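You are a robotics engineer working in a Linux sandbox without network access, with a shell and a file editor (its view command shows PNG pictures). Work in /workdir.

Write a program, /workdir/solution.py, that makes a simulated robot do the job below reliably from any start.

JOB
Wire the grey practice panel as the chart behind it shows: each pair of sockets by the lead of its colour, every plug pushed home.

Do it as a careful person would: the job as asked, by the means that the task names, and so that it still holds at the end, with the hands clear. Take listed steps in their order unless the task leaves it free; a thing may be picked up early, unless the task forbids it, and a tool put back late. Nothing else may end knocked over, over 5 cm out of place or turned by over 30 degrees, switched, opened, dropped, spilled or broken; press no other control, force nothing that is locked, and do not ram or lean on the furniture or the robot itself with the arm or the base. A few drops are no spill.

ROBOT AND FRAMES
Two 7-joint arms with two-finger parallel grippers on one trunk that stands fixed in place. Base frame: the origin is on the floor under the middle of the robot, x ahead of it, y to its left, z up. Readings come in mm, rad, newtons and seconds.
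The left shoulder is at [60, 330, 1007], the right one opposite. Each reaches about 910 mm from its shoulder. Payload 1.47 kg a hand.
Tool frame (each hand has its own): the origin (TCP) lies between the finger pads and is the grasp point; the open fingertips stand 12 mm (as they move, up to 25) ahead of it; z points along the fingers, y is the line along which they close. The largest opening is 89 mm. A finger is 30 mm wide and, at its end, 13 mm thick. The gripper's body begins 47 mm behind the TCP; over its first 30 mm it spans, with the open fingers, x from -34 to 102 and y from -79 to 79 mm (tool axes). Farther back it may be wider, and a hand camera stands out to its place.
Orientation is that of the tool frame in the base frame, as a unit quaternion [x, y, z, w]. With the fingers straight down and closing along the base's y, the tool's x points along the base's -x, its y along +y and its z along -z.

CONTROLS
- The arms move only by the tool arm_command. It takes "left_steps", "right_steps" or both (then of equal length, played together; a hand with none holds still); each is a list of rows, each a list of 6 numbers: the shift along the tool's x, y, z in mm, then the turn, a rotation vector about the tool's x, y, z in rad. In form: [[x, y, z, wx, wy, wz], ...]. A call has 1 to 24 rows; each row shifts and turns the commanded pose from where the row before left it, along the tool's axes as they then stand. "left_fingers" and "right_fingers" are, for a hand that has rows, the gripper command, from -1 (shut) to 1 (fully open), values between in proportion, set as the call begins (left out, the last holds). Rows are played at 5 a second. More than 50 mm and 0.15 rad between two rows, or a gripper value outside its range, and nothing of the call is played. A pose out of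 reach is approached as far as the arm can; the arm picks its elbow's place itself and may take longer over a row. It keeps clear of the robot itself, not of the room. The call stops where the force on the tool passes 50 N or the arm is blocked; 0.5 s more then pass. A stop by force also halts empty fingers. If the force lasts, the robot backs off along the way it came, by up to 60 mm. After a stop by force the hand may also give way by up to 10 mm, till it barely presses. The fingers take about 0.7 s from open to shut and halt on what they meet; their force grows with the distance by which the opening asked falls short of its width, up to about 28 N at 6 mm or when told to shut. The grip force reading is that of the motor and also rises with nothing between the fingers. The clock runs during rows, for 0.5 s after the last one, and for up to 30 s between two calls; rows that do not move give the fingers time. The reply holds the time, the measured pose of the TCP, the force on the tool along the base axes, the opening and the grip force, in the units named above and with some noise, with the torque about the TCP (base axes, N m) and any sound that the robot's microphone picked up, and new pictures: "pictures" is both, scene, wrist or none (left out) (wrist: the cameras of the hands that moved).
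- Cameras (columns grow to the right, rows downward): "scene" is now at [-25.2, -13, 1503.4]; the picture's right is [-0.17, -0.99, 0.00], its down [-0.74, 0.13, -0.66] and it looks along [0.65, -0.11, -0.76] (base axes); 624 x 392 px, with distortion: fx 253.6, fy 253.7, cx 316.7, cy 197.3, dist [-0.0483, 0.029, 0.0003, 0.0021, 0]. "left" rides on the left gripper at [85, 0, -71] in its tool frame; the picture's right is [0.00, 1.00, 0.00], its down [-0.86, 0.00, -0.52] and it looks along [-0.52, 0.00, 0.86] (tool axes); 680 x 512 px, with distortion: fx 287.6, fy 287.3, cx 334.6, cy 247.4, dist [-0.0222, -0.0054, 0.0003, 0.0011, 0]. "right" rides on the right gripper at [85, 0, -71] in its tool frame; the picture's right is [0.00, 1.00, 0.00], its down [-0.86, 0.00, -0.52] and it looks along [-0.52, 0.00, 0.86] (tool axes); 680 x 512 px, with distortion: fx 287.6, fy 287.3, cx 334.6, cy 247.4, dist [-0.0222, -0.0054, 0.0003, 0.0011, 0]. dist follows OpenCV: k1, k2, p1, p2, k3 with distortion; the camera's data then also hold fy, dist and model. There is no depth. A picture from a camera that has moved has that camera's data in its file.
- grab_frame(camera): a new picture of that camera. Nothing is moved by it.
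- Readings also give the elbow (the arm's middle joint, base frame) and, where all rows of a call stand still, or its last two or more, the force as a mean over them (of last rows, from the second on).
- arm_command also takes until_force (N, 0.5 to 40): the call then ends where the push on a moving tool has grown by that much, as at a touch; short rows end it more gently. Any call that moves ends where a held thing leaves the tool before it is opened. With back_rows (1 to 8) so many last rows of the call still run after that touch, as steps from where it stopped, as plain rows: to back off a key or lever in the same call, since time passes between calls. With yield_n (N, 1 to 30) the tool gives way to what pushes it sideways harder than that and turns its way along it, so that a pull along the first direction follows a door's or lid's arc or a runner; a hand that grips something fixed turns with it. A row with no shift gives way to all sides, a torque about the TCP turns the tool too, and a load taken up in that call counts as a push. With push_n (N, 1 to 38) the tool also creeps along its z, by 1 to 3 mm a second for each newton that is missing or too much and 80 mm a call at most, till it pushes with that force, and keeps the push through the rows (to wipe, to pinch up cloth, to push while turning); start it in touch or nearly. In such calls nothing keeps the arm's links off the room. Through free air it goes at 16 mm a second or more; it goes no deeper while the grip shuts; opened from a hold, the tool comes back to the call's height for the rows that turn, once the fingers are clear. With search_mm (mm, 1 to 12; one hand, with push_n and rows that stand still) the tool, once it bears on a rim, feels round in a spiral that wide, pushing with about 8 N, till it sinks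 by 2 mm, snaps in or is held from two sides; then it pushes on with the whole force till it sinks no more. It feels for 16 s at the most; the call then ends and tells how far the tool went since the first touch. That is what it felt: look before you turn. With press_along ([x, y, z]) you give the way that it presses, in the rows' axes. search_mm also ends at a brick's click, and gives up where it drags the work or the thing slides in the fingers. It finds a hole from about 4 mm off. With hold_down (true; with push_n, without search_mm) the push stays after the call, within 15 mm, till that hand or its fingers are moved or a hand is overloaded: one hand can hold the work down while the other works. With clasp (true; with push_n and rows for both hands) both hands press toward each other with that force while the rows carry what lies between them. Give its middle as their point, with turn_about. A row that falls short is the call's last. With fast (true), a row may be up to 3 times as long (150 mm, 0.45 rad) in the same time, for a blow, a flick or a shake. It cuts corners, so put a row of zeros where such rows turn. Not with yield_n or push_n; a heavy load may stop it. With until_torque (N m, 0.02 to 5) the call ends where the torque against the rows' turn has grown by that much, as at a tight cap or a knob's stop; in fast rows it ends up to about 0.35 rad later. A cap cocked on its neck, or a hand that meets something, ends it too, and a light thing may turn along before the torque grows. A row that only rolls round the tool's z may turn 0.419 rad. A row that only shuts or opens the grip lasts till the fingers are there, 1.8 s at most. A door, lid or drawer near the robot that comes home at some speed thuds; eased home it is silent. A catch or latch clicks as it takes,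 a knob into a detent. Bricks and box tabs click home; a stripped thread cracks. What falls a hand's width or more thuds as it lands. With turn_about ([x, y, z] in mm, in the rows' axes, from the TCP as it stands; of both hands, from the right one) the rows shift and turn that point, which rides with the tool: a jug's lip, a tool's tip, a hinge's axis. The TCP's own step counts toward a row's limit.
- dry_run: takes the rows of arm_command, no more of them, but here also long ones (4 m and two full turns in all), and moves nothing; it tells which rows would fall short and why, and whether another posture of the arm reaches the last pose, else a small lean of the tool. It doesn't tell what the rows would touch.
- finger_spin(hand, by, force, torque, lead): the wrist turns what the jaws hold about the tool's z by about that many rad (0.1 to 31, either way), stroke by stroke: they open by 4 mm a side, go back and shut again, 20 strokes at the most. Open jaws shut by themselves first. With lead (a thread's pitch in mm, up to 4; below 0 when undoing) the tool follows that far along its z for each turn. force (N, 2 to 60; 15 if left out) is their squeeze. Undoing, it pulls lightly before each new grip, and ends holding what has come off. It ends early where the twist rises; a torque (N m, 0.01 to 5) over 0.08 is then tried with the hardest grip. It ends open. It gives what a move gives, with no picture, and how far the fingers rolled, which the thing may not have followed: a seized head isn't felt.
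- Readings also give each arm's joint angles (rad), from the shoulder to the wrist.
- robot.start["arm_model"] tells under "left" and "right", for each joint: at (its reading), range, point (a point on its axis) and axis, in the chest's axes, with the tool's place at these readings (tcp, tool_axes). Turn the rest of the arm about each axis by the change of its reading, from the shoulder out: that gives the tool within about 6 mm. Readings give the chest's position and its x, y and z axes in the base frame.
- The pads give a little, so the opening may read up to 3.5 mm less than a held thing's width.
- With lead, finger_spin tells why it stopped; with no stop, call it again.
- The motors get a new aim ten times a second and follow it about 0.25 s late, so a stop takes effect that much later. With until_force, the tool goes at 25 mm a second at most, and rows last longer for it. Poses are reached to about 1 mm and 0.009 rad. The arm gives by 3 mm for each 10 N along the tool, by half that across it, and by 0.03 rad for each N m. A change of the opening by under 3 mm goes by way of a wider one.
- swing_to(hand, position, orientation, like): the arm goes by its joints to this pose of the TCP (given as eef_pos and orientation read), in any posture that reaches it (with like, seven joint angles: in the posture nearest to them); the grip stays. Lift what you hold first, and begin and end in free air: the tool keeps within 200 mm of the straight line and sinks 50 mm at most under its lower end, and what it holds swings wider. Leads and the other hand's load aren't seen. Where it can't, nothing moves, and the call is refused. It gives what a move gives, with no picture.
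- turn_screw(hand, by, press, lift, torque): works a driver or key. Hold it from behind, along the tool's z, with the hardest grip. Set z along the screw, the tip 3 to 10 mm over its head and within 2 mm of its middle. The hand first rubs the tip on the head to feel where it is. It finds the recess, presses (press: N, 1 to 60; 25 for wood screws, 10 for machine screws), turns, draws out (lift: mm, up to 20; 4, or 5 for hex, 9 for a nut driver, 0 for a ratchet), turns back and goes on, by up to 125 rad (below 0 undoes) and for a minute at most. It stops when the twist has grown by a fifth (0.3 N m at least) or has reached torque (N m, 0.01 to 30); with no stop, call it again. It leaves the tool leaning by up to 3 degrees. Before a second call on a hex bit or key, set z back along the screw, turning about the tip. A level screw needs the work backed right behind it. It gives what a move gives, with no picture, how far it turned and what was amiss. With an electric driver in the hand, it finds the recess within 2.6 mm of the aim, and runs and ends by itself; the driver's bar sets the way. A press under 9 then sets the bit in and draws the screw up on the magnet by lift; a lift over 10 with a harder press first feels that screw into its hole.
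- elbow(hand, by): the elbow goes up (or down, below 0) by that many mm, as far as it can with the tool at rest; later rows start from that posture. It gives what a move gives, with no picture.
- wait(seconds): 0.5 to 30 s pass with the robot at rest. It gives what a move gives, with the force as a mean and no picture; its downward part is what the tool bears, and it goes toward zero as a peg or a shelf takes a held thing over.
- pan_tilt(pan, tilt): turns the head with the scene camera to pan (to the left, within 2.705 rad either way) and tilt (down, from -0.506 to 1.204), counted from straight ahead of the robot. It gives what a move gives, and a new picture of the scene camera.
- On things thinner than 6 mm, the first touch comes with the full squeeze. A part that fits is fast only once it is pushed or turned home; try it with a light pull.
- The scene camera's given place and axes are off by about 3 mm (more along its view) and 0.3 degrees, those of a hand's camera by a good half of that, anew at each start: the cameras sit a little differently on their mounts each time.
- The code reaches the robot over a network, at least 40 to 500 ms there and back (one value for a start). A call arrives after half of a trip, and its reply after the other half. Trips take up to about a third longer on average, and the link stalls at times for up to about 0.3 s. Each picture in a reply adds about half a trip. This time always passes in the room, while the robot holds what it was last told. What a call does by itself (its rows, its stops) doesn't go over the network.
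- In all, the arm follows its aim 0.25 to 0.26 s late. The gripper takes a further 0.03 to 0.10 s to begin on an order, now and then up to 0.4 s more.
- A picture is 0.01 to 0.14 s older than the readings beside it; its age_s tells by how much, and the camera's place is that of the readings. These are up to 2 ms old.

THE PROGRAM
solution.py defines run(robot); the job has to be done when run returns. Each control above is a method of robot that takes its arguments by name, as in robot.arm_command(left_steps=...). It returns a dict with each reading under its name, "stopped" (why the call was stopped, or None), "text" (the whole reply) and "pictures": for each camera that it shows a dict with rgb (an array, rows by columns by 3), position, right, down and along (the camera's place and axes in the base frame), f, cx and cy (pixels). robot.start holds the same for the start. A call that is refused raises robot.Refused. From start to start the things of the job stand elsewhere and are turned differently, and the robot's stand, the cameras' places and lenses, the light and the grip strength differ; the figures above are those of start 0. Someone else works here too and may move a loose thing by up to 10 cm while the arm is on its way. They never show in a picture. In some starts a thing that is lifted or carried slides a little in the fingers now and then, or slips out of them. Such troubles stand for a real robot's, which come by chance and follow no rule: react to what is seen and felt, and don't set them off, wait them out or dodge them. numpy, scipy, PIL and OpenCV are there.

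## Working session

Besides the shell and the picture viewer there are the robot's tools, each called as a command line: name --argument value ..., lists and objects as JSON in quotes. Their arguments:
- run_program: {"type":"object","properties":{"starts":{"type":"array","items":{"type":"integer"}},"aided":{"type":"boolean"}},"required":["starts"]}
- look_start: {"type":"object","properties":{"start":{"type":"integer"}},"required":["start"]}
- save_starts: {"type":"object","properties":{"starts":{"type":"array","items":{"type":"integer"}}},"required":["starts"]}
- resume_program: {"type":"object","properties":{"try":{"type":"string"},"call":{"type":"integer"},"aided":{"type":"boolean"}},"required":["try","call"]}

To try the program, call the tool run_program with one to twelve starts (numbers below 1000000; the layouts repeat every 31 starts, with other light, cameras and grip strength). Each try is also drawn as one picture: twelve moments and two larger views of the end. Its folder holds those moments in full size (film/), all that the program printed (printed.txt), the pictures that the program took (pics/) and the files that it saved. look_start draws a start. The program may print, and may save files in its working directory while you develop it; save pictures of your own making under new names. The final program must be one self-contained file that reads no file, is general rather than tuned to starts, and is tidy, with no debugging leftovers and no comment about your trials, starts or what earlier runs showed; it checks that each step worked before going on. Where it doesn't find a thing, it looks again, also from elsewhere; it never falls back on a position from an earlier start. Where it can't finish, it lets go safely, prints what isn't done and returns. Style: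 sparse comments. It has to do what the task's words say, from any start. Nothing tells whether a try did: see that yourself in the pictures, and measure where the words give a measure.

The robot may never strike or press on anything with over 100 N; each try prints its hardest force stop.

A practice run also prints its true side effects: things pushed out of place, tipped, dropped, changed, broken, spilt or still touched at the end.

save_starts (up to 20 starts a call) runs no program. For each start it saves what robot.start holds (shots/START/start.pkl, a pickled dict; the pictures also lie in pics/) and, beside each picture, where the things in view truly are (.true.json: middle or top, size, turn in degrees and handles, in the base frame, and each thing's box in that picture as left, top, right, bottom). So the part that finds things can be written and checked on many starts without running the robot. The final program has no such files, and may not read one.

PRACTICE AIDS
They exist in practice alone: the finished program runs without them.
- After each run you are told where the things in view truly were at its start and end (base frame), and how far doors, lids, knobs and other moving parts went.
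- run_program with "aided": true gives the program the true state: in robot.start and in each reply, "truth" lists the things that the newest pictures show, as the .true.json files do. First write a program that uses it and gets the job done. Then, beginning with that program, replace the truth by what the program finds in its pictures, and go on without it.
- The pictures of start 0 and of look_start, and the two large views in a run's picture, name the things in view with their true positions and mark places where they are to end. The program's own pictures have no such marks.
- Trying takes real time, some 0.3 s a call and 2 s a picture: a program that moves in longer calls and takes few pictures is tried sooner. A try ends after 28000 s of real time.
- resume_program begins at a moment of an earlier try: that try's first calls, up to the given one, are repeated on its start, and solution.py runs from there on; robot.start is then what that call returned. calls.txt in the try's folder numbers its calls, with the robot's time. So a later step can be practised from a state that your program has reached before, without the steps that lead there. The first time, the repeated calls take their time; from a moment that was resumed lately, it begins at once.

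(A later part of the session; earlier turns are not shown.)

```bash
cd /workdir && cat p4_job.py
```

```text
SURVEY = (((-150, 100, 220), 15), ((-150, -100, 220), 15), ((-45, 0, 220), -10))
TURNED = (((-160, 100, 220), -28, 15), ((-160, -100, 220), 28, 15), ((-60, 0, 220), 0, 0),
          ((-70, 0, 140), 0, 10))
LIGHT, PULL, PUSH = 4., 4., 13.     # N
AIM = 1.                            # the hand sinks by this much as it pushes
HOPS = ((0, 0), (0, -2.3), (0, 2.3), (2.5, 0), (-2.5, 0), (0, -5))


class Unfinished(Exception):
    pass


class Move:
    """A hand takes a lead by a grip, toward a socket; if not direct, it only lays it down nearer."""

    def __init__(self, cost, hand, grip, socket, direct, route):
        self.cost, self.hand, self.grip = cost, hand, grip
        self.socket, self.direct, self.route = socket, direct, route


class Job:
    def __init__(self, robot):
        readings = dict(robot.start)
        self.hands = [Hand(robot, side, readings) for side in SHOULDERS]
        self.hand = self.hands[1]
        self.panel = self.markings = self.bench = self.scene = None
        self.wiring, self.snapped, self.pushed, self.failures = {}, set(), [], []
        self.order, self.unchecked = [], set()

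    def use(self, hand):
        for other in self.hands:
            if other is not hand:
                other.park()
        self.hand = hand
        return hand

    def nearest(self, point):
        return min(self.hands, key=lambda hand: hand.distance(point))

    def find_panel(self):
        for y in (0, -220, 220):
            hand = self.use(self.hands[int(y < 0)] if y else self.hand)
            view = hand.look_from(Pose([420, y, TABLE + 230], 0, 20))
            score, panel = search_panel([view], np.arange(440, 780, 2.5), y + np.arange(-300, 300, 2.5),
                                        np.arange(-30, 31.))
            if score > 4:
                self.panel = fit_panel([view], panel, lift=.3)[0]
                return
        raise Unfinished('the panel was not found')

    def set_up(self):
        self.find_panel()
        for hand in sorted(self.hands, key=lambda hand: hand is not self.hand):
            views = self.calibrate(self.use(hand))
        self.bench = Bench(self.panel, find_tapes(views[:3], self.panel))
        self.markings = Markings(views, self.panel)
        for x, y, z in ((-110, 0, 360), (-150, 60, 400), (-80, -60, 340), (-180, 0, 330)):
            self.wiring = read_chart(self.look([x, y, z], 0, 55))
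            if self.wiring:
                return
        raise Unfinished('the chart could not be read')

    def look(self, place, yaw, pitch):
        pose = Pose(self.panel.world(place), self.panel.heading + yaw, pitch)
        return self.hand.look_from(self.hand.pulled_in(pose))

    def calibrate(self, hand):
        for _ in range(3):
            views = [self.look(*pose) for pose in TURNED]
            mount, panel, misfit = fit_mount(views, self.panel)
            dev.note('mount', hand.side, mount[:3], mount[3:] * 100, misfit, panel.world([65, 0, 0]), panel.heading)  #D
            if misfit < .3:
                hand.mount, self.panel = mount, panel
                for view in views:
                    view.origin, view.axes = view.mounted(mount)
                return views
            self.find_panel()
        raise Unfinished('the sockets could not be measured')

    def follow_panel(self, views):
        likeness, panel = self.markings.follow(views, self.panel)
        if likeness < .8:
            likeness, panel = self.markings.search(views, self.panel)
        dev.note('  likeness', likeness)  #D
        if likeness > .7:
            self.panel = panel

    def survey(self, aside, back=65.):
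        poses = [Pose(self.panel.world([x - back * (y != 0), y + aside, z]), self.panel.heading, pitch)
                 for (x, y, z), pitch in SURVEY]
        if max(self.hand.distance(pose.point) for pose in poses) > 720:
            self.use(self.nearest(poses[2].point))
        hand = self.hand
        hand.raise_elbow()
        shift = max((hand.pulled_in(pose, 670).point - pose.point for pose in poses), key=np.linalg.norm)
        poses[:2] = sorted(poses[:2], key=lambda pose: abs(pose.point[1] - hand.pose.point[1]))
        views = [hand.look_from(pose.shifted(shift)) for pose in poses]
        for view in views:
            view.hide_tapes(self.bench.tapes)
        self.follow_panel(views)
        self.scene = scene = Scene(views, self.panel, self.bench, self.wiring, self.snapped)
        excess = scene.excess()
        self.snapped = {socket for socket in scene.seated if scene.gap(socket) < 3.5
                        and (excess[socket] < .7 if socket in excess else socket in self.snapped)}
        self.unchecked -= set(excess)
        dev.note('SURVEY', self.panel.world([65, 0, 0]), self.panel.heading, 'seated', ' '.join('%d%d:%.1f/%.1f/%.2f' % (*s, excess.get(s, np.nan), self.scene.gap(s), p.score) for s, p in self.scene.seated.items()))  #D
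        dev.note('  loose', ' '.join('%s(%d,%d,%.1f h%d t%d %.2f)' % (COLOURS[p.colour][0], *self.panel.local(p.centre), p.heading, p.tilt, p.score) for ps in self.scene.loose.values() for p in ps))  #D
        dev.store('scene', panel=[*self.panel.origin, self.panel.heading], mounts={h.side: h.mount for h in self.hands}, tapes=self.bench.tapes, front=[*self.bench.front.origin, self.bench.front.heading], snapped=set(self.snapped), wiring=self.wiring, leads=self.scene.leads, plugs=[(p.colour, p.centre, p.axis, p.score) for p in self.scene.plugs])  #D

    def open_ends(self):
        return [(k, socket) for k, sockets in self.wiring.items() for socket in sockets
                if socket not in self.snapped]

    def queue(self):
        """The leads yet to be wired, in order; one that is begun is finished first."""
        seated = {k: sum(socket in self.scene.seated for socket in sockets) for k, sockets in self.wiring.items()}
        begun, untouched = ([k for k in seated if seated[k] == count] for count in (1, 0))
        return [*begun, *best_order(self.scene, untouched)]

    def moves(self):
        """All that could be done next, the best first. A lead's lower plug goes in before its upper."""
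        scene, moves = self.scene, []
        for rank, k in enumerate(self.order):
            socket = next(socket for socket in self.wiring[k] if socket not in scene.seated)
            base = 2 * (rank > 0) + .3 * rank
            for plug in scene.loose[k]:
                grip = grip_on(scene, plug)
                cost = base + 1.5 * max(.75 - plug.score, 0)
                if abs(plug.tilt) < 28:
                    moves += self.by_each_hand(cost + sum(scene.snags(plug).values()), grip, socket, True)
                moves += self.by_each_hand(cost + 1.1 + abs(plug.tilt) / 100, grip, socket, False)
            for plug in (scene.loose[k] or [None]) * (rank < 2):
                for grip in cable_grips(scene, k, plug):
                    moves += self.by_each_hand(base + (1.3 if plug else 1.8), grip, socket, False)
        return sorted((move for move in moves if move.cost < 9), key=lambda move: move.cost)

    def by_each_hand(self, cost, grip, socket, direct):
        cost += grip.cost + .7 * sum(k == grip.colour and np.linalg.norm(place - grip.target) < 12
                                     for k, place in self.failures)
        first = not any(end in self.scene.seated for end in self.wiring[grip.colour])
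        moves = []
        for hand in self.hands:
            reach = hand.distance(grip.pose.point)
            if direct:
                reach = max(reach, hand.distance(self.seat(socket).point))
            if reach < 760:
                extra, route = flight(self.scene, grip, hand) if direct and first else (0, [])
                extra += max(reach - 640, 0) / 500 + .3 * (reach > 715) + .05 * (hand is not self.hand)
                extra += abs(hand.yaw_for(grip.pose.point, grip.pose.yaw)) / 500
                moves.append(Move(cost + extra, hand, grip, socket, direct, route))
        return moves

    def seat(self, socket, reach=REACH):
        """The hand's pose with a held plug home in a socket."""
        return Pose(self.panel.socket(socket) + [-HOME - BACK, 0, reach] @ self.panel.axes, self.panel.heading)

    def feasible(self, move):
        hand = self.use(move.hand)
        grip = move.grip.turn_to(hand.yaw_for(move.grip.pose.point, move.grip.pose.yaw))
        path = [grip.entry.at_height(TABLE + 200), grip.entry, grip.pose, grip.exit.at_height(CARRY)]
        if move.direct:
            seat = self.seat(move.socket)
            path += [*move.route, seat.at_height(CARRY + 25), seat.shifted(8 * self.panel.axes[0])]
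        return hand.reaches(*path)

    def work(self):
        looks = itertools.cycle([(170, 65), (-170, 65), (0, 0), (170, -60), (-170, -60), (0, 110)])
        idle = 0
        self.survey(0)
        for _ in range(60):
            if not self.open_ends():
                if not self.unchecked or idle > 2:
                    return
                idle += 1
                self.survey(np.clip(self.scene.across(self.panel.socket(min(self.unchecked))), -100, 100)
                            + 45 * (idle - 2), 0)
                continue
            proud = [socket for _, socket in self.open_ends() if socket in self.scene.seated
                     and self.pushed.count(socket) < 3]
            if proud:
                self.push_again(proud[0])
                self.unchecked = set(SOCKETS)
                self.survey(0, 0)
                continue
            self.order = self.queue()
            dev.note('  order', ''.join(COLOURS[k][0] for k in self.order), [(COLOURS[p.colour][0], int(self.scene.across(p.centre)), {COLOURS[k][0]: round(float(v), 1) for k, v in self.scene.snags(p).items() if v}) for ps in self.scene.loose.values() for p in ps if any(self.scene.snags(p).values())])  #D
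            move = next((move for move in self.moves()[:12] if self.feasible(move)), None)
            if move is None or (idle < 2 and self.order and not self.scene.loose[self.order[0]]):
                idle += 1
                if idle > 12:
                    raise Unfinished('no way to take the remaining plugs was found')
                self.bench.margin = 15 if idle <= 6 else 130
                self.survey(*next(looks))
                continue
            idle = 0
            aside = self.carry_out(move)
            self.unchecked = set(SOCKETS)
            self.survey(np.clip(aside / 2, -110, 110), 65 if self.open_ends() else 0)
        raise Unfinished('too many tries')

    def carry_out(self, move):
        """Makes a move; tells how far aside the next plug is to be looked for."""
        hand, k, scene = move.hand, move.grip.colour, self.scene
        dev.note('MOVE', COLOURS[k], move.socket, hand.side, 'direct' if move.direct else 'shift', 'plug' if move.grip.plug else 'cable', move.cost, self.panel.local(move.grip.target), 'yaw %.0f' % move.grip.pose.yaw, [tuple(self.panel.local(p.point)[:2].astype(int).tolist()) for p in move.route[1::2]])  #D
        grip = self.look_closer(move)
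        done = grip is not None and self.take(grip)
        if done:
            reach = float((grip.target - hand.pose.point) @ hand.axes[:, 2])
            if move.direct and 11.5 < hand.read('grip_width') < 14.2:
                done = self.plug_in(grip, move, reach)
            else:
                done = self.lay_aside(grip, move.socket, reach)
        if not done:
            dev.note('FAILED')  #D
            self.failures.append((k, (grip or move.grip).target))
        last = hand.pose.point
        self.let_go()
        if move.socket not in self.snapped:
            return scene.across(last)
        if move.route:
            return scene.across(move.route[-2].point)
        return next((scene.across(plug.centre) for later in self.order if later != k
                     for plug in scene.loose[later]), 0)

    def look_closer(self, move):
        """The grip as planned again with a view from above it; None if the lead is no longer there."""
        hand, grip, views = move.hand, move.grip, list(self.scene.views)
        k = grip.colour
        for _ in range(2):
            above = Pose([*grip.pose.point[:2], max(CARRY, grip.pose.point[2] + 70)], grip.pose.yaw)
            hand.move(above.at_height(max(above.point[2], TABLE + 190)), rest=0, opening=OPEN)
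            views.append(hand.look_from(above, OPEN))
            views[-1].hide_tapes(self.bench.tapes)
            self.scene = Scene(views, self.panel, self.bench, self.wiring, self.snapped)
            if grip.plug:
                grips = [grip_on(self.scene, plug) for plug in self.scene.loose[k]
                         if outline_score(views[-1:], k, plug.centre, plug.axis, slack=5) > .3]
            else:
                grips = [new for plug in self.scene.loose[k] or [None] for new in cable_grips(self.scene, k, plug)]
            grips = [new for new in grips if np.linalg.norm(new.target - grip.target) < 20 and new.cost < 9]
            if not grips:
                return None
            new = min(grips, key=lambda new: new.cost + np.linalg.norm(new.target - grip.target) / 20
                      + abs(wrap(new.pose.yaw - grip.pose.yaw)) / 90)
            turn = wrap(new.pose.yaw - grip.pose.yaw)
            dev.note('  closer', new.target - grip.target, 'turn', float(turn), 'pitch', new.pose.pitch, 'cost', float(grip.cost), float(new.cost), 'entry', frame_of(new.pose) @ (new.entry.point - new.pose.point), 'exit', frame_of(new.pose) @ (new.exit.point - new.pose.point), 'z', new.pose.point[2], new.plug and new.plug.score)  #D
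            if new.cost > max(grip.cost + .6, 1.3):
                return None
            grip = new.turn_to(grip.pose.yaw + turn)
            if abs(turn) < 12:
                return grip
            if not hand.reaches(grip.entry, grip.pose):
                return None
        return None

    def take(self, grip):
        hand = self.hand
        above = grip.entry.at_height(hand.pose.point[2])
        ready = grip.entry.at_height(max(grip.entry.point[2], grip.pose.point[2] + 17))
        if not (hand.move(above, ready, rest=0, until_force=LIGHT) and hand.settle(ready, until_force=LIGHT)):
            return False
        hand.move(grip.entry, grip.over, grip.pose, step=10, rest=0, until_force=LIGHT)
        if np.linalg.norm(hand.pose.point - grip.pose.point) < 4:
            width = hand.grip(SHUT)
            dev.note('  width', width)  #D
            if (4 < width < 14.6) if grip.plug else (.8 < width < 6):
                return True
            hand.grip(OPEN)
        if np.linalg.norm((hand.pose.point - grip.entry.point)[:2]) > 4:
            hand.move(hand.pose.at_height(grip.over.point[2]), grip.entry, rest=0, until_force=LIGHT)
        return False

    def carry(self, grip, *path):
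        """Draws the held lead out and along the path. Where it catches, it is brought back."""
        hand = self.hand
        height = max(CARRY, grip.pose.point[2] + 40)
        lifted = Pose([*grip.exit.point[:2], height], grip.exit.yaw)
        clear = lifted.shifted(-max(self.panel.local(lifted.point)[0] + 60, 0) * self.panel.axes[0])
        force = min(PULL + sum(k == grip.colour for k, _ in self.failures) / 2, 7)
        hand.move(hand.pose.shifted(2.5 * UP), rest=0)
        start = [pose.at_height(max(pose.point[2], hand.pose.point[2])) for pose in (grip.over, grip.exit)]
        if all(self.pull(pose, force) or self.pull(pose, force) for pose in [*start, lifted, clear, *path]):
            return True
        if self.holds():
            here = hand.pose
            if np.linalg.norm((here.point - grip.exit.point)[:2]) > 30 and here.point[2] > height - 45:
                level = max(height, here.point[2])
                hand.move(*(pose.at_height(level) for pose in (here, clear, lifted)), rest=0, until_force=PULL + 3)
            hand.move(Pose([*hand.pose.point[:2], grip.pose.point[2]], hand.pose.yaw, grip.pose.pitch),
                      rest=0, until_force=LIGHT)
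        return False

    def pull(self, pose, force):
        hand = self.hand
        there = np.linalg.norm(pose.point - hand.pose.point) < 2.5 and abs(pose.yaw - hand.pose.yaw) < 5
        return self.holds() and (there or hand.move(pose, rest=0, until_force=force)) and self.holds()

    def holds(self):
        return self.hand.read('grip_width') > .8

    def spot_for(self, grip, socket, reach):
        hands = [self.hand, self.nearest(self.seat(socket).point)]
        yaw = None if grip.plug else self.hand.pose.yaw
        spot = free_spot(self.scene, grip, hands, socket, yaw)
        dev.note('  spot', self.panel.local(spot.point), spot.yaw)  #D
        return spot.at_height(TABLE + max(TIP + 1, reach + (BARREL if grip.plug else CABLE)))

    def lay_aside(self, grip, socket, reach):
        spot = self.spot_for(grip, socket, reach)
        if not self.carry(grip, spot.at_height(CARRY)):
            return False
        self.hand.move(spot, rest=0, until_force=LIGHT)
        return True

    def plug_in(self, grip, move, reach):
        hand, panel, k, socket = self.hand, self.panel, grip.colour, move.socket
        near = self.seat(socket, reach).shifted(-23 * panel.axes[0])
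        down = near.shifted(way_to_socket(self.scene, k, near))
        above = down.at_height(max(CARRY, near.point[2] + 22))
        dev.note('  side', panel.axes @ (down.point - near.point), 'reach', reach)  #D
        if not self.carry(grip, *move.route, above):
            return False
        if hand.move(down, near, rest=1, until_force=PULL) and self.holds():
            hand.settle(near, until_force=PULL)
            if self.find_hole(socket, reach):
                return True
        if self.holds():
            spot = self.spot_for(grip, socket, reach)
            hand.move(near, down, above, spot.at_height(CARRY), rest=0, until_force=PULL + 3)
            hand.move(hand.pose.at_height(spot.point[2]), rest=0, until_force=LIGHT)
        return False

    def line_up(self, socket, reach):
        """The hand's pose with the held plug home; None if the plug sits badly or the panel has moved."""
        hand, panel = self.hand, self.panel
        hand.play(np.zeros((1, 6)))
        view = hand.look()
        hold = held_plug(view, hand.pose.point + hand.axes @ [-BACK, 0, reach], hand.axes)
        seen, agreeing = fit_panel([view], panel, lift=20)
        moved = (seen.socket(socket) - panel.socket(socket)) * [1, 1, 0] * (agreeing > 15)
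        dev.note('  hold', hold and np.array(hold), 'rims', agreeing, panel.axes @ moved)  #D
        if hold is None or np.linalg.norm(moved) > (6 if agreeing > 25 else 9):
            return None
        slip, aside, rise = hold
        pitch = np.clip(-rise, -6, 6) * (abs(rise) > 3)
        pin = tool_axes(panel.heading, pitch) @ [-BACK - slip - PIN, aside * (agreeing > 15), reach - rise]
        return Pose(panel.socket(socket) + moved + [PIN - HOME, 0, AIM] @ panel.axes - pin, panel.heading, pitch)

    def short_of(self, home):
        return float((home.point - self.hand.pose.point) @ self.panel.axes[0])

    def push(self, socket, line, home):
        """Pushes along a line into a socket; tells whether the plug was heard to snap home."""
        hand, ahead = self.hand, self.panel.axes[0]
        goal = line.shifted(ahead * ((home.point - line.point) @ ahead + 14))
        reply = hand.play(hand.rows([goal], 2, 6.5), until_force=PUSH)
        dev.moved(hand, goal, reply, PUSH)  #D
        dev.note('  push', self.short_of(home), self.panel.axes @ (hand.pose.point - line.point))  #D
        if 'snap' in reply['text'] and self.short_of(home) < 8:
            self.snapped.add(socket)
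        return socket in self.snapped

    def find_hole(self, socket, reach):
        """Tries the pin at its socket's middle, then round it; tells whether it went in."""
        hand = self.hand
        for left, up in HOPS:
            home = self.line_up(socket, reach)
            if home is None:
                break
            line = start = home.shifted([-23, left, up] @ self.panel.axes)
            hand.settle(line, until_force=PULL)
            for regrips in range(3):
                if self.push(socket, line, home):
                    return True
                if self.short_of(home) > 12 or not (home := self.line_up(socket, reach)) or self.short_of(home) > 7:
                    break
                if regrips == 2:
                    return True

                # The plug has jammed askew; let go, it straightens in its socket.
                hand.grip(OPEN - 3)
                hand.grip(SHUT)
                line = hand.pose
            hand.move(start, step=5, rest=0)
        return False

    def push_again(self, socket):
        """Takes a plug that stands in its socket once more and pushes it home."""
        ahead, plug = self.panel.axes[0], self.scene.seated[socket]
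        plug.centre = self.panel.socket(socket) - (HOME + 1 + max(self.scene.gap(socket), 0)) * ahead
        grip = Grip(self.scene, plug.colour, plug.centre - BACK * ahead, self.panel.heading, 0, plug)
        hand = self.use(self.nearest(grip.pose.point))
        dev.note('PUSH AGAIN', socket, grip.cost, frame_of(grip.pose) @ (grip.entry.point - grip.pose.point))  #D
        hand.move(grip.entry.at_height(TABLE + 190), rest=0, opening=OPEN)
        if self.take(grip):
            self.push(socket, hand.pose, self.seat(socket))
        self.pushed.append(socket)
        self.let_go()

    def come_free(self):
        """Opens the fingers and lifts them; where a cable clings, tries again wider and from beside."""
        hand = self.hand
        start = hand.pose
        for n in range(7):
            if hand.read('grip_width') < OPEN + 8 * n - 3:
                hand.grip(OPEN + 8 * n)
            if n:
                beside = start.shifted(15 * direction(start.yaw + 90 + 90 * n))
                hand.move(start.shifted(5 * UP), beside, rest=0, until_force=LIGHT)
            top = hand.pose.at_height(max(hand.pose.point[2], TABLE + 190))
            if hand.move(top, rest=0, until_force=LIGHT + n / 2) and hand.grip(SHUT) < .8:
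                return True
        hand.grip(OPEN)
        return False

    def let_go(self):
        if not self.come_free():
            raise Unfinished('a cable clings to the fingers')

    def finish(self):
        hand = self.hand
        if (hand.pose.point[2] > TABLE + 180 and not self.holds()) or self.come_free():
            hand.park()


def run(robot):
    job = Job(robot)
    try:
        job.set_up()
        job.work()
        print('All ten plugs are home.')
    except Exception as trouble:
        import traceback; dev.note(traceback.format_exc())  #D
        left = [f'{COLOURS[k]} in {("lower", "upper")[row]} socket {col + 1}' for k, (row, col) in job.open_ends()]
        print(f'Stopped: {trouble}. Not done: {", ".join(left) or "all leads"}.')
    job.finish()
```

```bash
cd /workdir && cat p3_plan.py
```

```text
HOME = 13.                  # a plug's middle stands so far before the face when it is home
BACK, REACH = 8.5, 19.5     # the TCP's place behind and above a held plug's middle
TIP, PAD_HALF, PAD = 25., 15., 7.
CARRY = TABLE + 118
FLIGHT = TABLE + 372        # a lead held this high by one plug hangs clear of the table
HANG = 58.                  # its other plug then hangs so far behind the TCP


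class Bench:
    """The work place: the table before the panel as first seen, between its tapes."""

    def __init__(self, panel, tapes):
        self.front, self.tapes, self.margin = panel, tapes, 15.

    def beyond(self, points):
        sides = [(points - point) @ normal for point, normal in self.tapes]
        return np.max(sides + [np.abs(self.front.local(points)[..., 1]) - 400], 0)


class Scene:
    """What a set of views shows of the leads."""

    def __init__(self, views, panel, bench, wiring, snapped):
        self.views, self.panel, self.bench, self.wiring = views, panel, bench, wiring
        self.seated, self.loose, self.leads = {}, {}, {}
        for k, sockets in wiring.items():
            self.leads[k], radii = trace_lead(views, panel, k, self.possible)
            found = {socket: self.plug_in(socket, k, socket in snapped) for socket in sockets}
            found = {socket: plug for socket, plug in found.items() if plug}
            self.seated.update(found)
            self.loose[k] = find_plugs(views, panel, k, self.leads[k], radii, list(found.values()))
        self.plugs = [*self.seated.values(), *itertools.chain(*self.loose.values())]

    def possible(self, points):
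        x, y, z = np.moveaxis(self.panel.local(points), -1, 0)
        ceiling = np.where(np.abs(y) < HALF_WIDTH + 25, np.clip(125 + .45 * x, 40, 150), 35)
        return (z < ceiling) & (x > -340) & (x < DEPTH + 40) & (self.bench.beyond(points) < self.bench.margin)

    def plug_in(self, socket, k, expected):
        """The plug of this colour in a socket, if there is one."""
        ahead = self.panel.axes[0]
        centres = self.panel.socket(socket) - np.outer(HOME + np.arange(-2, 15), ahead)
        scores = outline_score(self.views, k, centres, np.tile(ahead, (len(centres), 1)), slack=5)
        plug = Plug(k, centres[scores.argmax()], ahead).refitted(self.views, (.05, .7, .7, .7, .7))
        if plug.score > .4 and np.abs(self.panel.axes @ (plug.centre - centres[0]))[1:].max() < 4:
            return plug
        plug, shown = Plug(k, centres[2], ahead), []
        for view in self.views:
            pixel = view.pixel(view.project(plug.at(np.linspace(REAR, FRONT - 4, 8)))[0])
            shown += list((view.label[pixel] == k)[~view.field(k)[1][pixel]])
        return plug if expected and (len(shown) < 5 or np.mean(shown) > .6) else None

    def gap(self, socket):
        return (self.panel.socket(socket) - self.seated[socket].centre) @ self.panel.axes[0] - HOME

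    def excess(self):
        """How far each seated plug stands out beyond the usual, where its front can be seen."""
        bands = {}
        for socket, plug in self.seated.items():
            found = [dark_band(view, self.panel, socket, plug.colour, aside)
                     for view in self.views for aside in (-2.5, 0, 2.5)]
            found = [band for band in found if band is not None]
            if len(found) > 1:
                bands[socket] = np.median(found)
        usual = np.clip(np.median([1.1, *bands.values()]), .4, 1.5)
        return {socket: band - usual for socket, band in bands.items()}

    def across(self, point):
        return self.panel.local(point)[1]

    def course(self, plugs):
        return np.concatenate([half_course(self.leads[plug.colour], plug)[::way] for plug, way in zip(plugs, (1, -1))])

    def snags(self, plug):
        """How badly each other loose lead would be caught up if a lead were lifted by this plug."""
        own = self.course(sorted(self.loose[plug.colour], key=lambda end: end is not plug))
        snags = dict.fromkeys(self.loose, 0.)
        for k, plugs in self.loose.items():
            if plugs and k != plug.colour:
                below = [sum(largest_piece(view, k, place, 7) - largest_piece(view, plug.colour, place, 7)
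                             for view in self.views) > 0 for place in crossings(own, self.course(plugs))]

                # Passing under a lead and then over it hooks it; the other way round, it slips out.
                snags[k] = sum(under * (.3 if all(below[n:]) else 1.3) for n, under in enumerate(below))
        return snags

    def others(self, k):
        return np.concatenate([points for colour, points in self.leads.items() if colour != k])

    def barrels(self, but=None):
        spines = [plug.at(np.arange(REAR - 3, FRONT, 4)) for plug in self.plugs if plug is not but]
        return np.concatenate(spines + [np.zeros((0, 3))])

    def pins(self, but=None):
        spines = [plug.at(np.arange(FRONT + 3, PIN, 2)) for plug in self.plugs if plug is not but]
        return np.concatenate(spines + [np.zeros((0, 3))])


def frame_of(pose):
    return np.array([direction(pose.yaw), direction(pose.yaw + 90), UP])


def about(pose, points):
    """The points near a pose as ahead of it, left of it, and their heights."""
    q = (points - pose.point * [1, 1, 0]) @ frame_of(pose).T
    return q[(np.abs(q[:, 0] + 30) < 140) & (np.abs(q[:, 1]) < 80)]


def crowding(points, places, half):
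    """From 0 to 1, how far points reach into an upright shaft standing on each place."""
    places = np.atleast_2d(places)
    inside = (half - np.abs(points[:, :2] - places[:, None, :2])).min(-1, initial=99)
    reach = np.clip(np.minimum(inside, points[:, 2] - places[:, None, 2]) / 3.5, 0, 1)
    return np.sort(np.c_[reach, np.zeros((len(places), 3))], 1)[:, -3:].mean(1)


def fouls_panel(panel, pose, shifts):
    """Whether the gripper would meet the panel or its upper plugs, at each shift from a pose."""
    axes = tool_axes(pose.yaw, pose.pitch)
    fingers = np.r_[grid((-15, 0, 15), (-17, 0, 17), [TIP]), grid((-9, 9), (-27, 27), [0])]
    body = grid(np.linspace(-34, 102, 6), np.linspace(-58, 58, 5), [-47])
    fingers, body = ((part @ axes.T + pose.point) + shifts[:, None] for part in (fingers, body))
    x, y, z = np.moveaxis(panel.local(body), -1, 0)
    upper_plugs = (x > ROWS[1][0] - 45) & (np.abs(y) < 2 * PITCH + 10) & (z < ROWS[1][1] + 9)
    return ((fingers[..., 2] < panel.floor(fingers, 3) - .5).any(1)
            | (upper_plugs | (body[..., 2] < panel.floor(body, 3) + 2)).any(1))


class Grip:
    """Where the fingers close on a lead, and the way in and out past the other cables."""

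    def __init__(self, scene, k, target, heading, tilt=0., plug=None):
        self.colour, self.target, self.plug, self.tether = k, target, plug, LENGTH
        panel, own = scene.panel, scene.leads[k]
        line = plug or Plug(k, target, direction(heading, tilt))
        own = own[line.distance(own, -45) > 9] if plug else own[np.linalg.norm(own - target, axis=1) > 24]
        soft = np.r_[scene.others(k), own, scene.pins(plug)]
        self.pose = Pose(target, heading, np.clip(tilt, -25, 25))
        half = np.array([PAD_HALF + 3, OPEN / 2 + PAD + 1.5])

        # Beside a close neighbour, the near finger keeps close to the plug.
        beside = about(self.pose, scene.barrels(plug))
        beside = beside[(np.abs(beside[:, 0]) < half[0]) & (np.abs(beside[:, 2] - target[2]) < 12), 1]
        left, right = (np.min(side * beside, where=side * beside > 0, initial=28) for side in (1, -1))
        self.pose = self.pose.shifted(np.clip(left - right, -2.8, 2.8) * direction(heading + 90))

        # The fingertips stop just above the table, or above a cable that passes under them.
        level = max(TABLE + 4.5, target[2] - 2)
        lying = crowding(about(self.pose, soft[soft[:, 2] < level]), [0, 0, target[2] - 14], half - 1)[0] > .5
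        lowest = panel.floor(target) + (1 if plug else .3)
        along = tool_axes(heading, self.pose.pitch)[:, 2]
        clearance = -TIP * along[2] + PAD_HALF * abs(np.sin(np.radians(self.pose.pitch)))
        self.pose = self.pose.shifted(-along * max(REACH + 2.8 * lying, (lowest + clearance - target[2]) / -along[2]))
        tips = self.pose.point[2] - clearance

        soft, own = about(self.pose, soft[soft[:, 2] >= level]), about(self.pose, own)
        hard = about(self.pose, scene.barrels(plug)) + [0, 0, 5]
        low, high = max(tips, TABLE + 5), max(tips, line.at([REAR, FRONT])[:, 2].max() + BARREL + 2.5)
        entries = np.array([[0, 0, tips]])
        if plug:
            entries = np.r_[entries, grid(np.arange(-120, 50, 4), [0], [low]),
                            grid(np.arange(-60, 61, 6), np.arange(-42, 43, 6), [high])]
        shifts = np.c_[entries[:, :2], entries[:, 2] - tips] @ frame_of(self.pose)
        length = np.linalg.norm(entries[:, :2], axis=1)
        cost = crowding(soft, entries - [0, 0, 2.5], half) + 9 * fouls_panel(panel, self.pose, shifts)
        cost += .1 * (length > 0) + .003 * length + .1 * (entries[:, 0] > 0) + .1 * (entries[:, 2] > low)
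        for level in np.unique(entries[:, 2]):
            cost[entries[:, 2] == level] += crowding(soft[soft[:, 2] < level + 1.5], [0, 0, tips - 2.5], half)
        swept = [entries * [share, share, 1] for share in np.linspace(0, 1, 5)]
        cost += 1.5 * np.max([crowding(hard, places, half + [2.5, 5]) for places in swept], 0)
        cost += .6 * np.max([crowding(own, places, half) for places in swept], 0)
        best = cost.argmin()
        self.cost = (cost[best] + 1.5 * crowding(hard, [0, 0, tips], half + 2.5)[0] + (.15 if plug else 1) * lying
                     + 9 * fouls_panel(panel, self.pose, np.zeros((1, 3)))[0])
        self.entry = self.pose.shifted(shifts[best])
        self.over = self.pose.shifted(shifts[best, 2] * UP)

        # Before it is lifted, the plug is drawn back from under what hangs over its front.
        draws = np.arange(0, 45, 5.) * (plug is not None and entries[best, 0] <= 0)
        fronts = np.c_[entries[best, 0] + 26 - draws, 0 * draws + entries[best, 1], 0 * draws + target[2]]
        draw = draws[(crowding(soft, fronts, np.array([18, 11])) + .005 * draws).argmin()]
        self.exit = self.entry.shifted(UP - draw * direction(heading))

    def turn_to(self, yaw):
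        self.pose.yaw = self.entry.yaw = self.over.yaw = self.exit.yaw = yaw
        return self


def grip_on(scene, plug):
    if abs(plug.tilt) < 4 and plug.centre[2] < TABLE + BARREL + 2:
        centre, tilt = np.r_[plug.centre[:2], TABLE + BARREL], 0.
    else:
        centre, tilt = plug.centre, plug.tilt
    target = centre - BACK * direction(plug.heading, tilt)
    return Grip(scene, plug.colour, target, plug.heading, tilt, plug)


def cable_grips(scene, k, plug):
    """Pinches on the cable near a loose plug or, if none is seen, far from the seated one."""
    points, grips = scene.leads[k], []
    seated = [scene.seated[socket] for socket in scene.wiring[k] if socket in scene.seated]
    if plug:
        places = follow_cable(points, plug)
    else:
        places = [(LENGTH - way, place) for end in seated for way, place in follow_cable(points, end)]
    for way, place in places[::2]:
        near = points[np.linalg.norm(points - place, axis=1) < 13]
        if way > 150 or len(near) < 12 or any(other.distance(place) < 19 for other in seated + scene.loose[k]):
            continue
        _, spread, axes = np.linalg.svd(near - near.mean(0), full_matrices=False)
        if spread[1] < .3 * spread[0] and abs(axes[0, 2]) < .6:
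            for along in (axes[0], -axes[0]):
                grips.append(Grip(scene, k, near.mean(0), float(heading_of(along))))
                grips[-1].cost += .005 * abs(way - 25)
                grips[-1].tether = LENGTH - way
    return grips


def free_spot(scene, grip, hands, socket, yaw=None):
    """Where to lay a plug down: in the clear, in the hands' reach, and within its lead's length."""
    front, k = scene.bench.front, grip.colour
    turns = np.arange(-60, 61, 30) + front.heading if yaw is None else [yaw]
    trials = grid(np.arange(-190, -70, 12.), np.arange(-300, 301, 12.), turns)
    spots, axes = front.world(trials * [1, 1, 0]) * [1, 1, 0] + TABLE * UP, direction(trials[:, 2])
    spines = spots[:, None] + np.linspace(-30, 36, 6)[:, None] * axes[:, None]
    room = cKDTree(np.r_[scene.others(k), scene.barrels(), [UP]][:, :2]).query(spines[..., :2])[0].min(1)
    cost = 2 * np.clip(1 - room / 36, 0, 1) + 9 * (scene.bench.beyond(spines).max(1) > -20)
    cost += 9 * (scene.panel.floor(spines, 30) > TABLE).any(1) + .002 * np.abs(trials[:, 0] + 160)
    cost += .003 * np.abs(wrap(trials[:, 2] - front.heading))
    cost += .001 * np.linalg.norm(spots - scene.panel.socket(socket), axis=1)
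    for hand in hands:
        cost += .05 * np.maximum(np.linalg.norm(spots[:, :2] - SHOULDERS[hand.side], axis=1) - 680, 0)
    for end in scene.wiring[k]:
        if end in scene.seated:
            span = np.linalg.norm(spots - 20 * axes - scene.seated[end].at(TAIL), axis=1)
            cost += .03 * np.maximum(span - grip.tether * 2 / 3, 0)
    cost += 9 * np.abs(hands[0].yaw_for(spots, trials[:, 2]) - trials[:, 2]) / 360 * (yaw is None)
    return Pose(spots[cost.argmin()], trials[cost.argmin(), 2])


def way_to_socket(scene, k, near):
    """The shift aside at which a held plug comes down clear of the cables before its socket."""
    soft = about(near, scene.others(k))
    sides = np.arange(-36, 37, 4.)
    tips = near.point[2] - TIP
    cost = (crowding(soft, np.c_[0 * sides, sides, 0 * sides + tips], np.array([20, 17]))
            + crowding(soft, np.c_[0 * sides + 28, sides, 0 * sides + tips], np.array([16, 10]))
            + .1 * (sides != 0) + .006 * np.abs(sides))
    return sides[cost.argmin()] * direction(near.yaw + 90)


def best_order(scene, leads):
    """The order in which the fewest leads must be drawn from under others, or from under finished loops."""
    ends, finished = {k: [] for k in leads}, [k for k in scene.wiring if k not in leads]
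    spans = {k: sorted(scene.across(scene.panel.socket(socket)) for socket in sockets)
             for k, sockets in scene.wiring.items()}
    for plug in itertools.chain(*(scene.loose[k] for k in leads)):
        x, y, _ = scene.panel.local(plug.centre)
        loops = {k for k, (low, high) in spans.items() if x > -140 and low - 15 < y < high + 15}
        ends[plug.colour].append((loops, scene.snags(plug), abs(y)))

    def cost(order):
        total = 0.
        for n, k in enumerate(order):
            costs = [.25 * len(loops & {*finished, *order[:n]}) ** 1.5 + sum(snags[later] for later in order[n + 1:])
                     - n * aside / 5000 for loops, snags, aside in ends[k]] or [-n / 15]
            total += min(costs) + .3 * max(costs)
        return total

    return min(itertools.permutations(leads), key=cost)


def flight(scene, grip, hand):
    """Cost and way of lifting a lead clear by one plug and setting its other plug down well before the panel."""
    panel, yaw = scene.panel, hand.yaw_for(grip.pose.point, grip.pose.yaw)
    lower, upper = (scene.across(panel.socket(socket)) for socket in scene.wiring[grip.colour])
    x, y, _ = panel.local(half_course(scene.leads[grip.colour], grip.plug)[-1])
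    lift = Pose(panel.world([max(x, -230), y, 0]) + HANG * direction(yaw), yaw)

    backs, asides = grid([-195, -185], [*range(-195, -120, 10), *range(125, 200, 10)]).T
    spots = panel.world(np.c_[backs, lower + asides, 0 * backs])
    outward = np.outer(np.sign(asides), panel.axes[1])

    def room(points, along):
        spines = spots[:, None] + along[:, None] * outward[:, None]
        return cKDTree(np.r_[points, [UP]][:, :2]).query(spines[..., :2])[0]

    plugs = np.reshape([plug.centre for plug in scene.plugs if plug.colour != grip.colour], (-1, 3))
    reach = np.array([hand.distance(spot) for spot in spots + 30 * outward + HANG * panel.axes[0]])
    cost = (np.clip(2 - room(plugs, np.arange(-50, 41, 10.)).min(1) / 30, 0, 2)
            + 1.5 * np.clip(1 - room(scene.others(grip.colour), np.arange(REAR, FRONT + 1, 8)) / 15, 0, 1).mean(1)
            + .3 * (asides * (upper - lower) < 0) + np.abs(np.abs(asides) - 185) / 250 + (-185 - backs) / 100
            + np.maximum(reach - 640, 0) / 20 + 9 * (scene.bench.beyond(spots + 30 * outward) > -40))
    best = cost.argmin()
    back, aside = backs[best] + HANG, asides[best] + 30 * np.sign(asides[best])
    route = [(min(back, panel.local(lift.point)[0]), y, FLIGHT), (back, lower + aside, FLIGHT),
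             (back, lower + aside, FLIGHT - 35), (back - 10, lower + aside / 8, TABLE + 150)]
    route = [lift.at_height(FLIGHT), *(Pose(panel.world([x, y, z - TABLE]), panel.heading) for x, y, z in route)]
    return cost[best] / 3, [lift.at_height(TABLE + 150), *(hand.pulled_in(pose, 650) for pose in route)]
```

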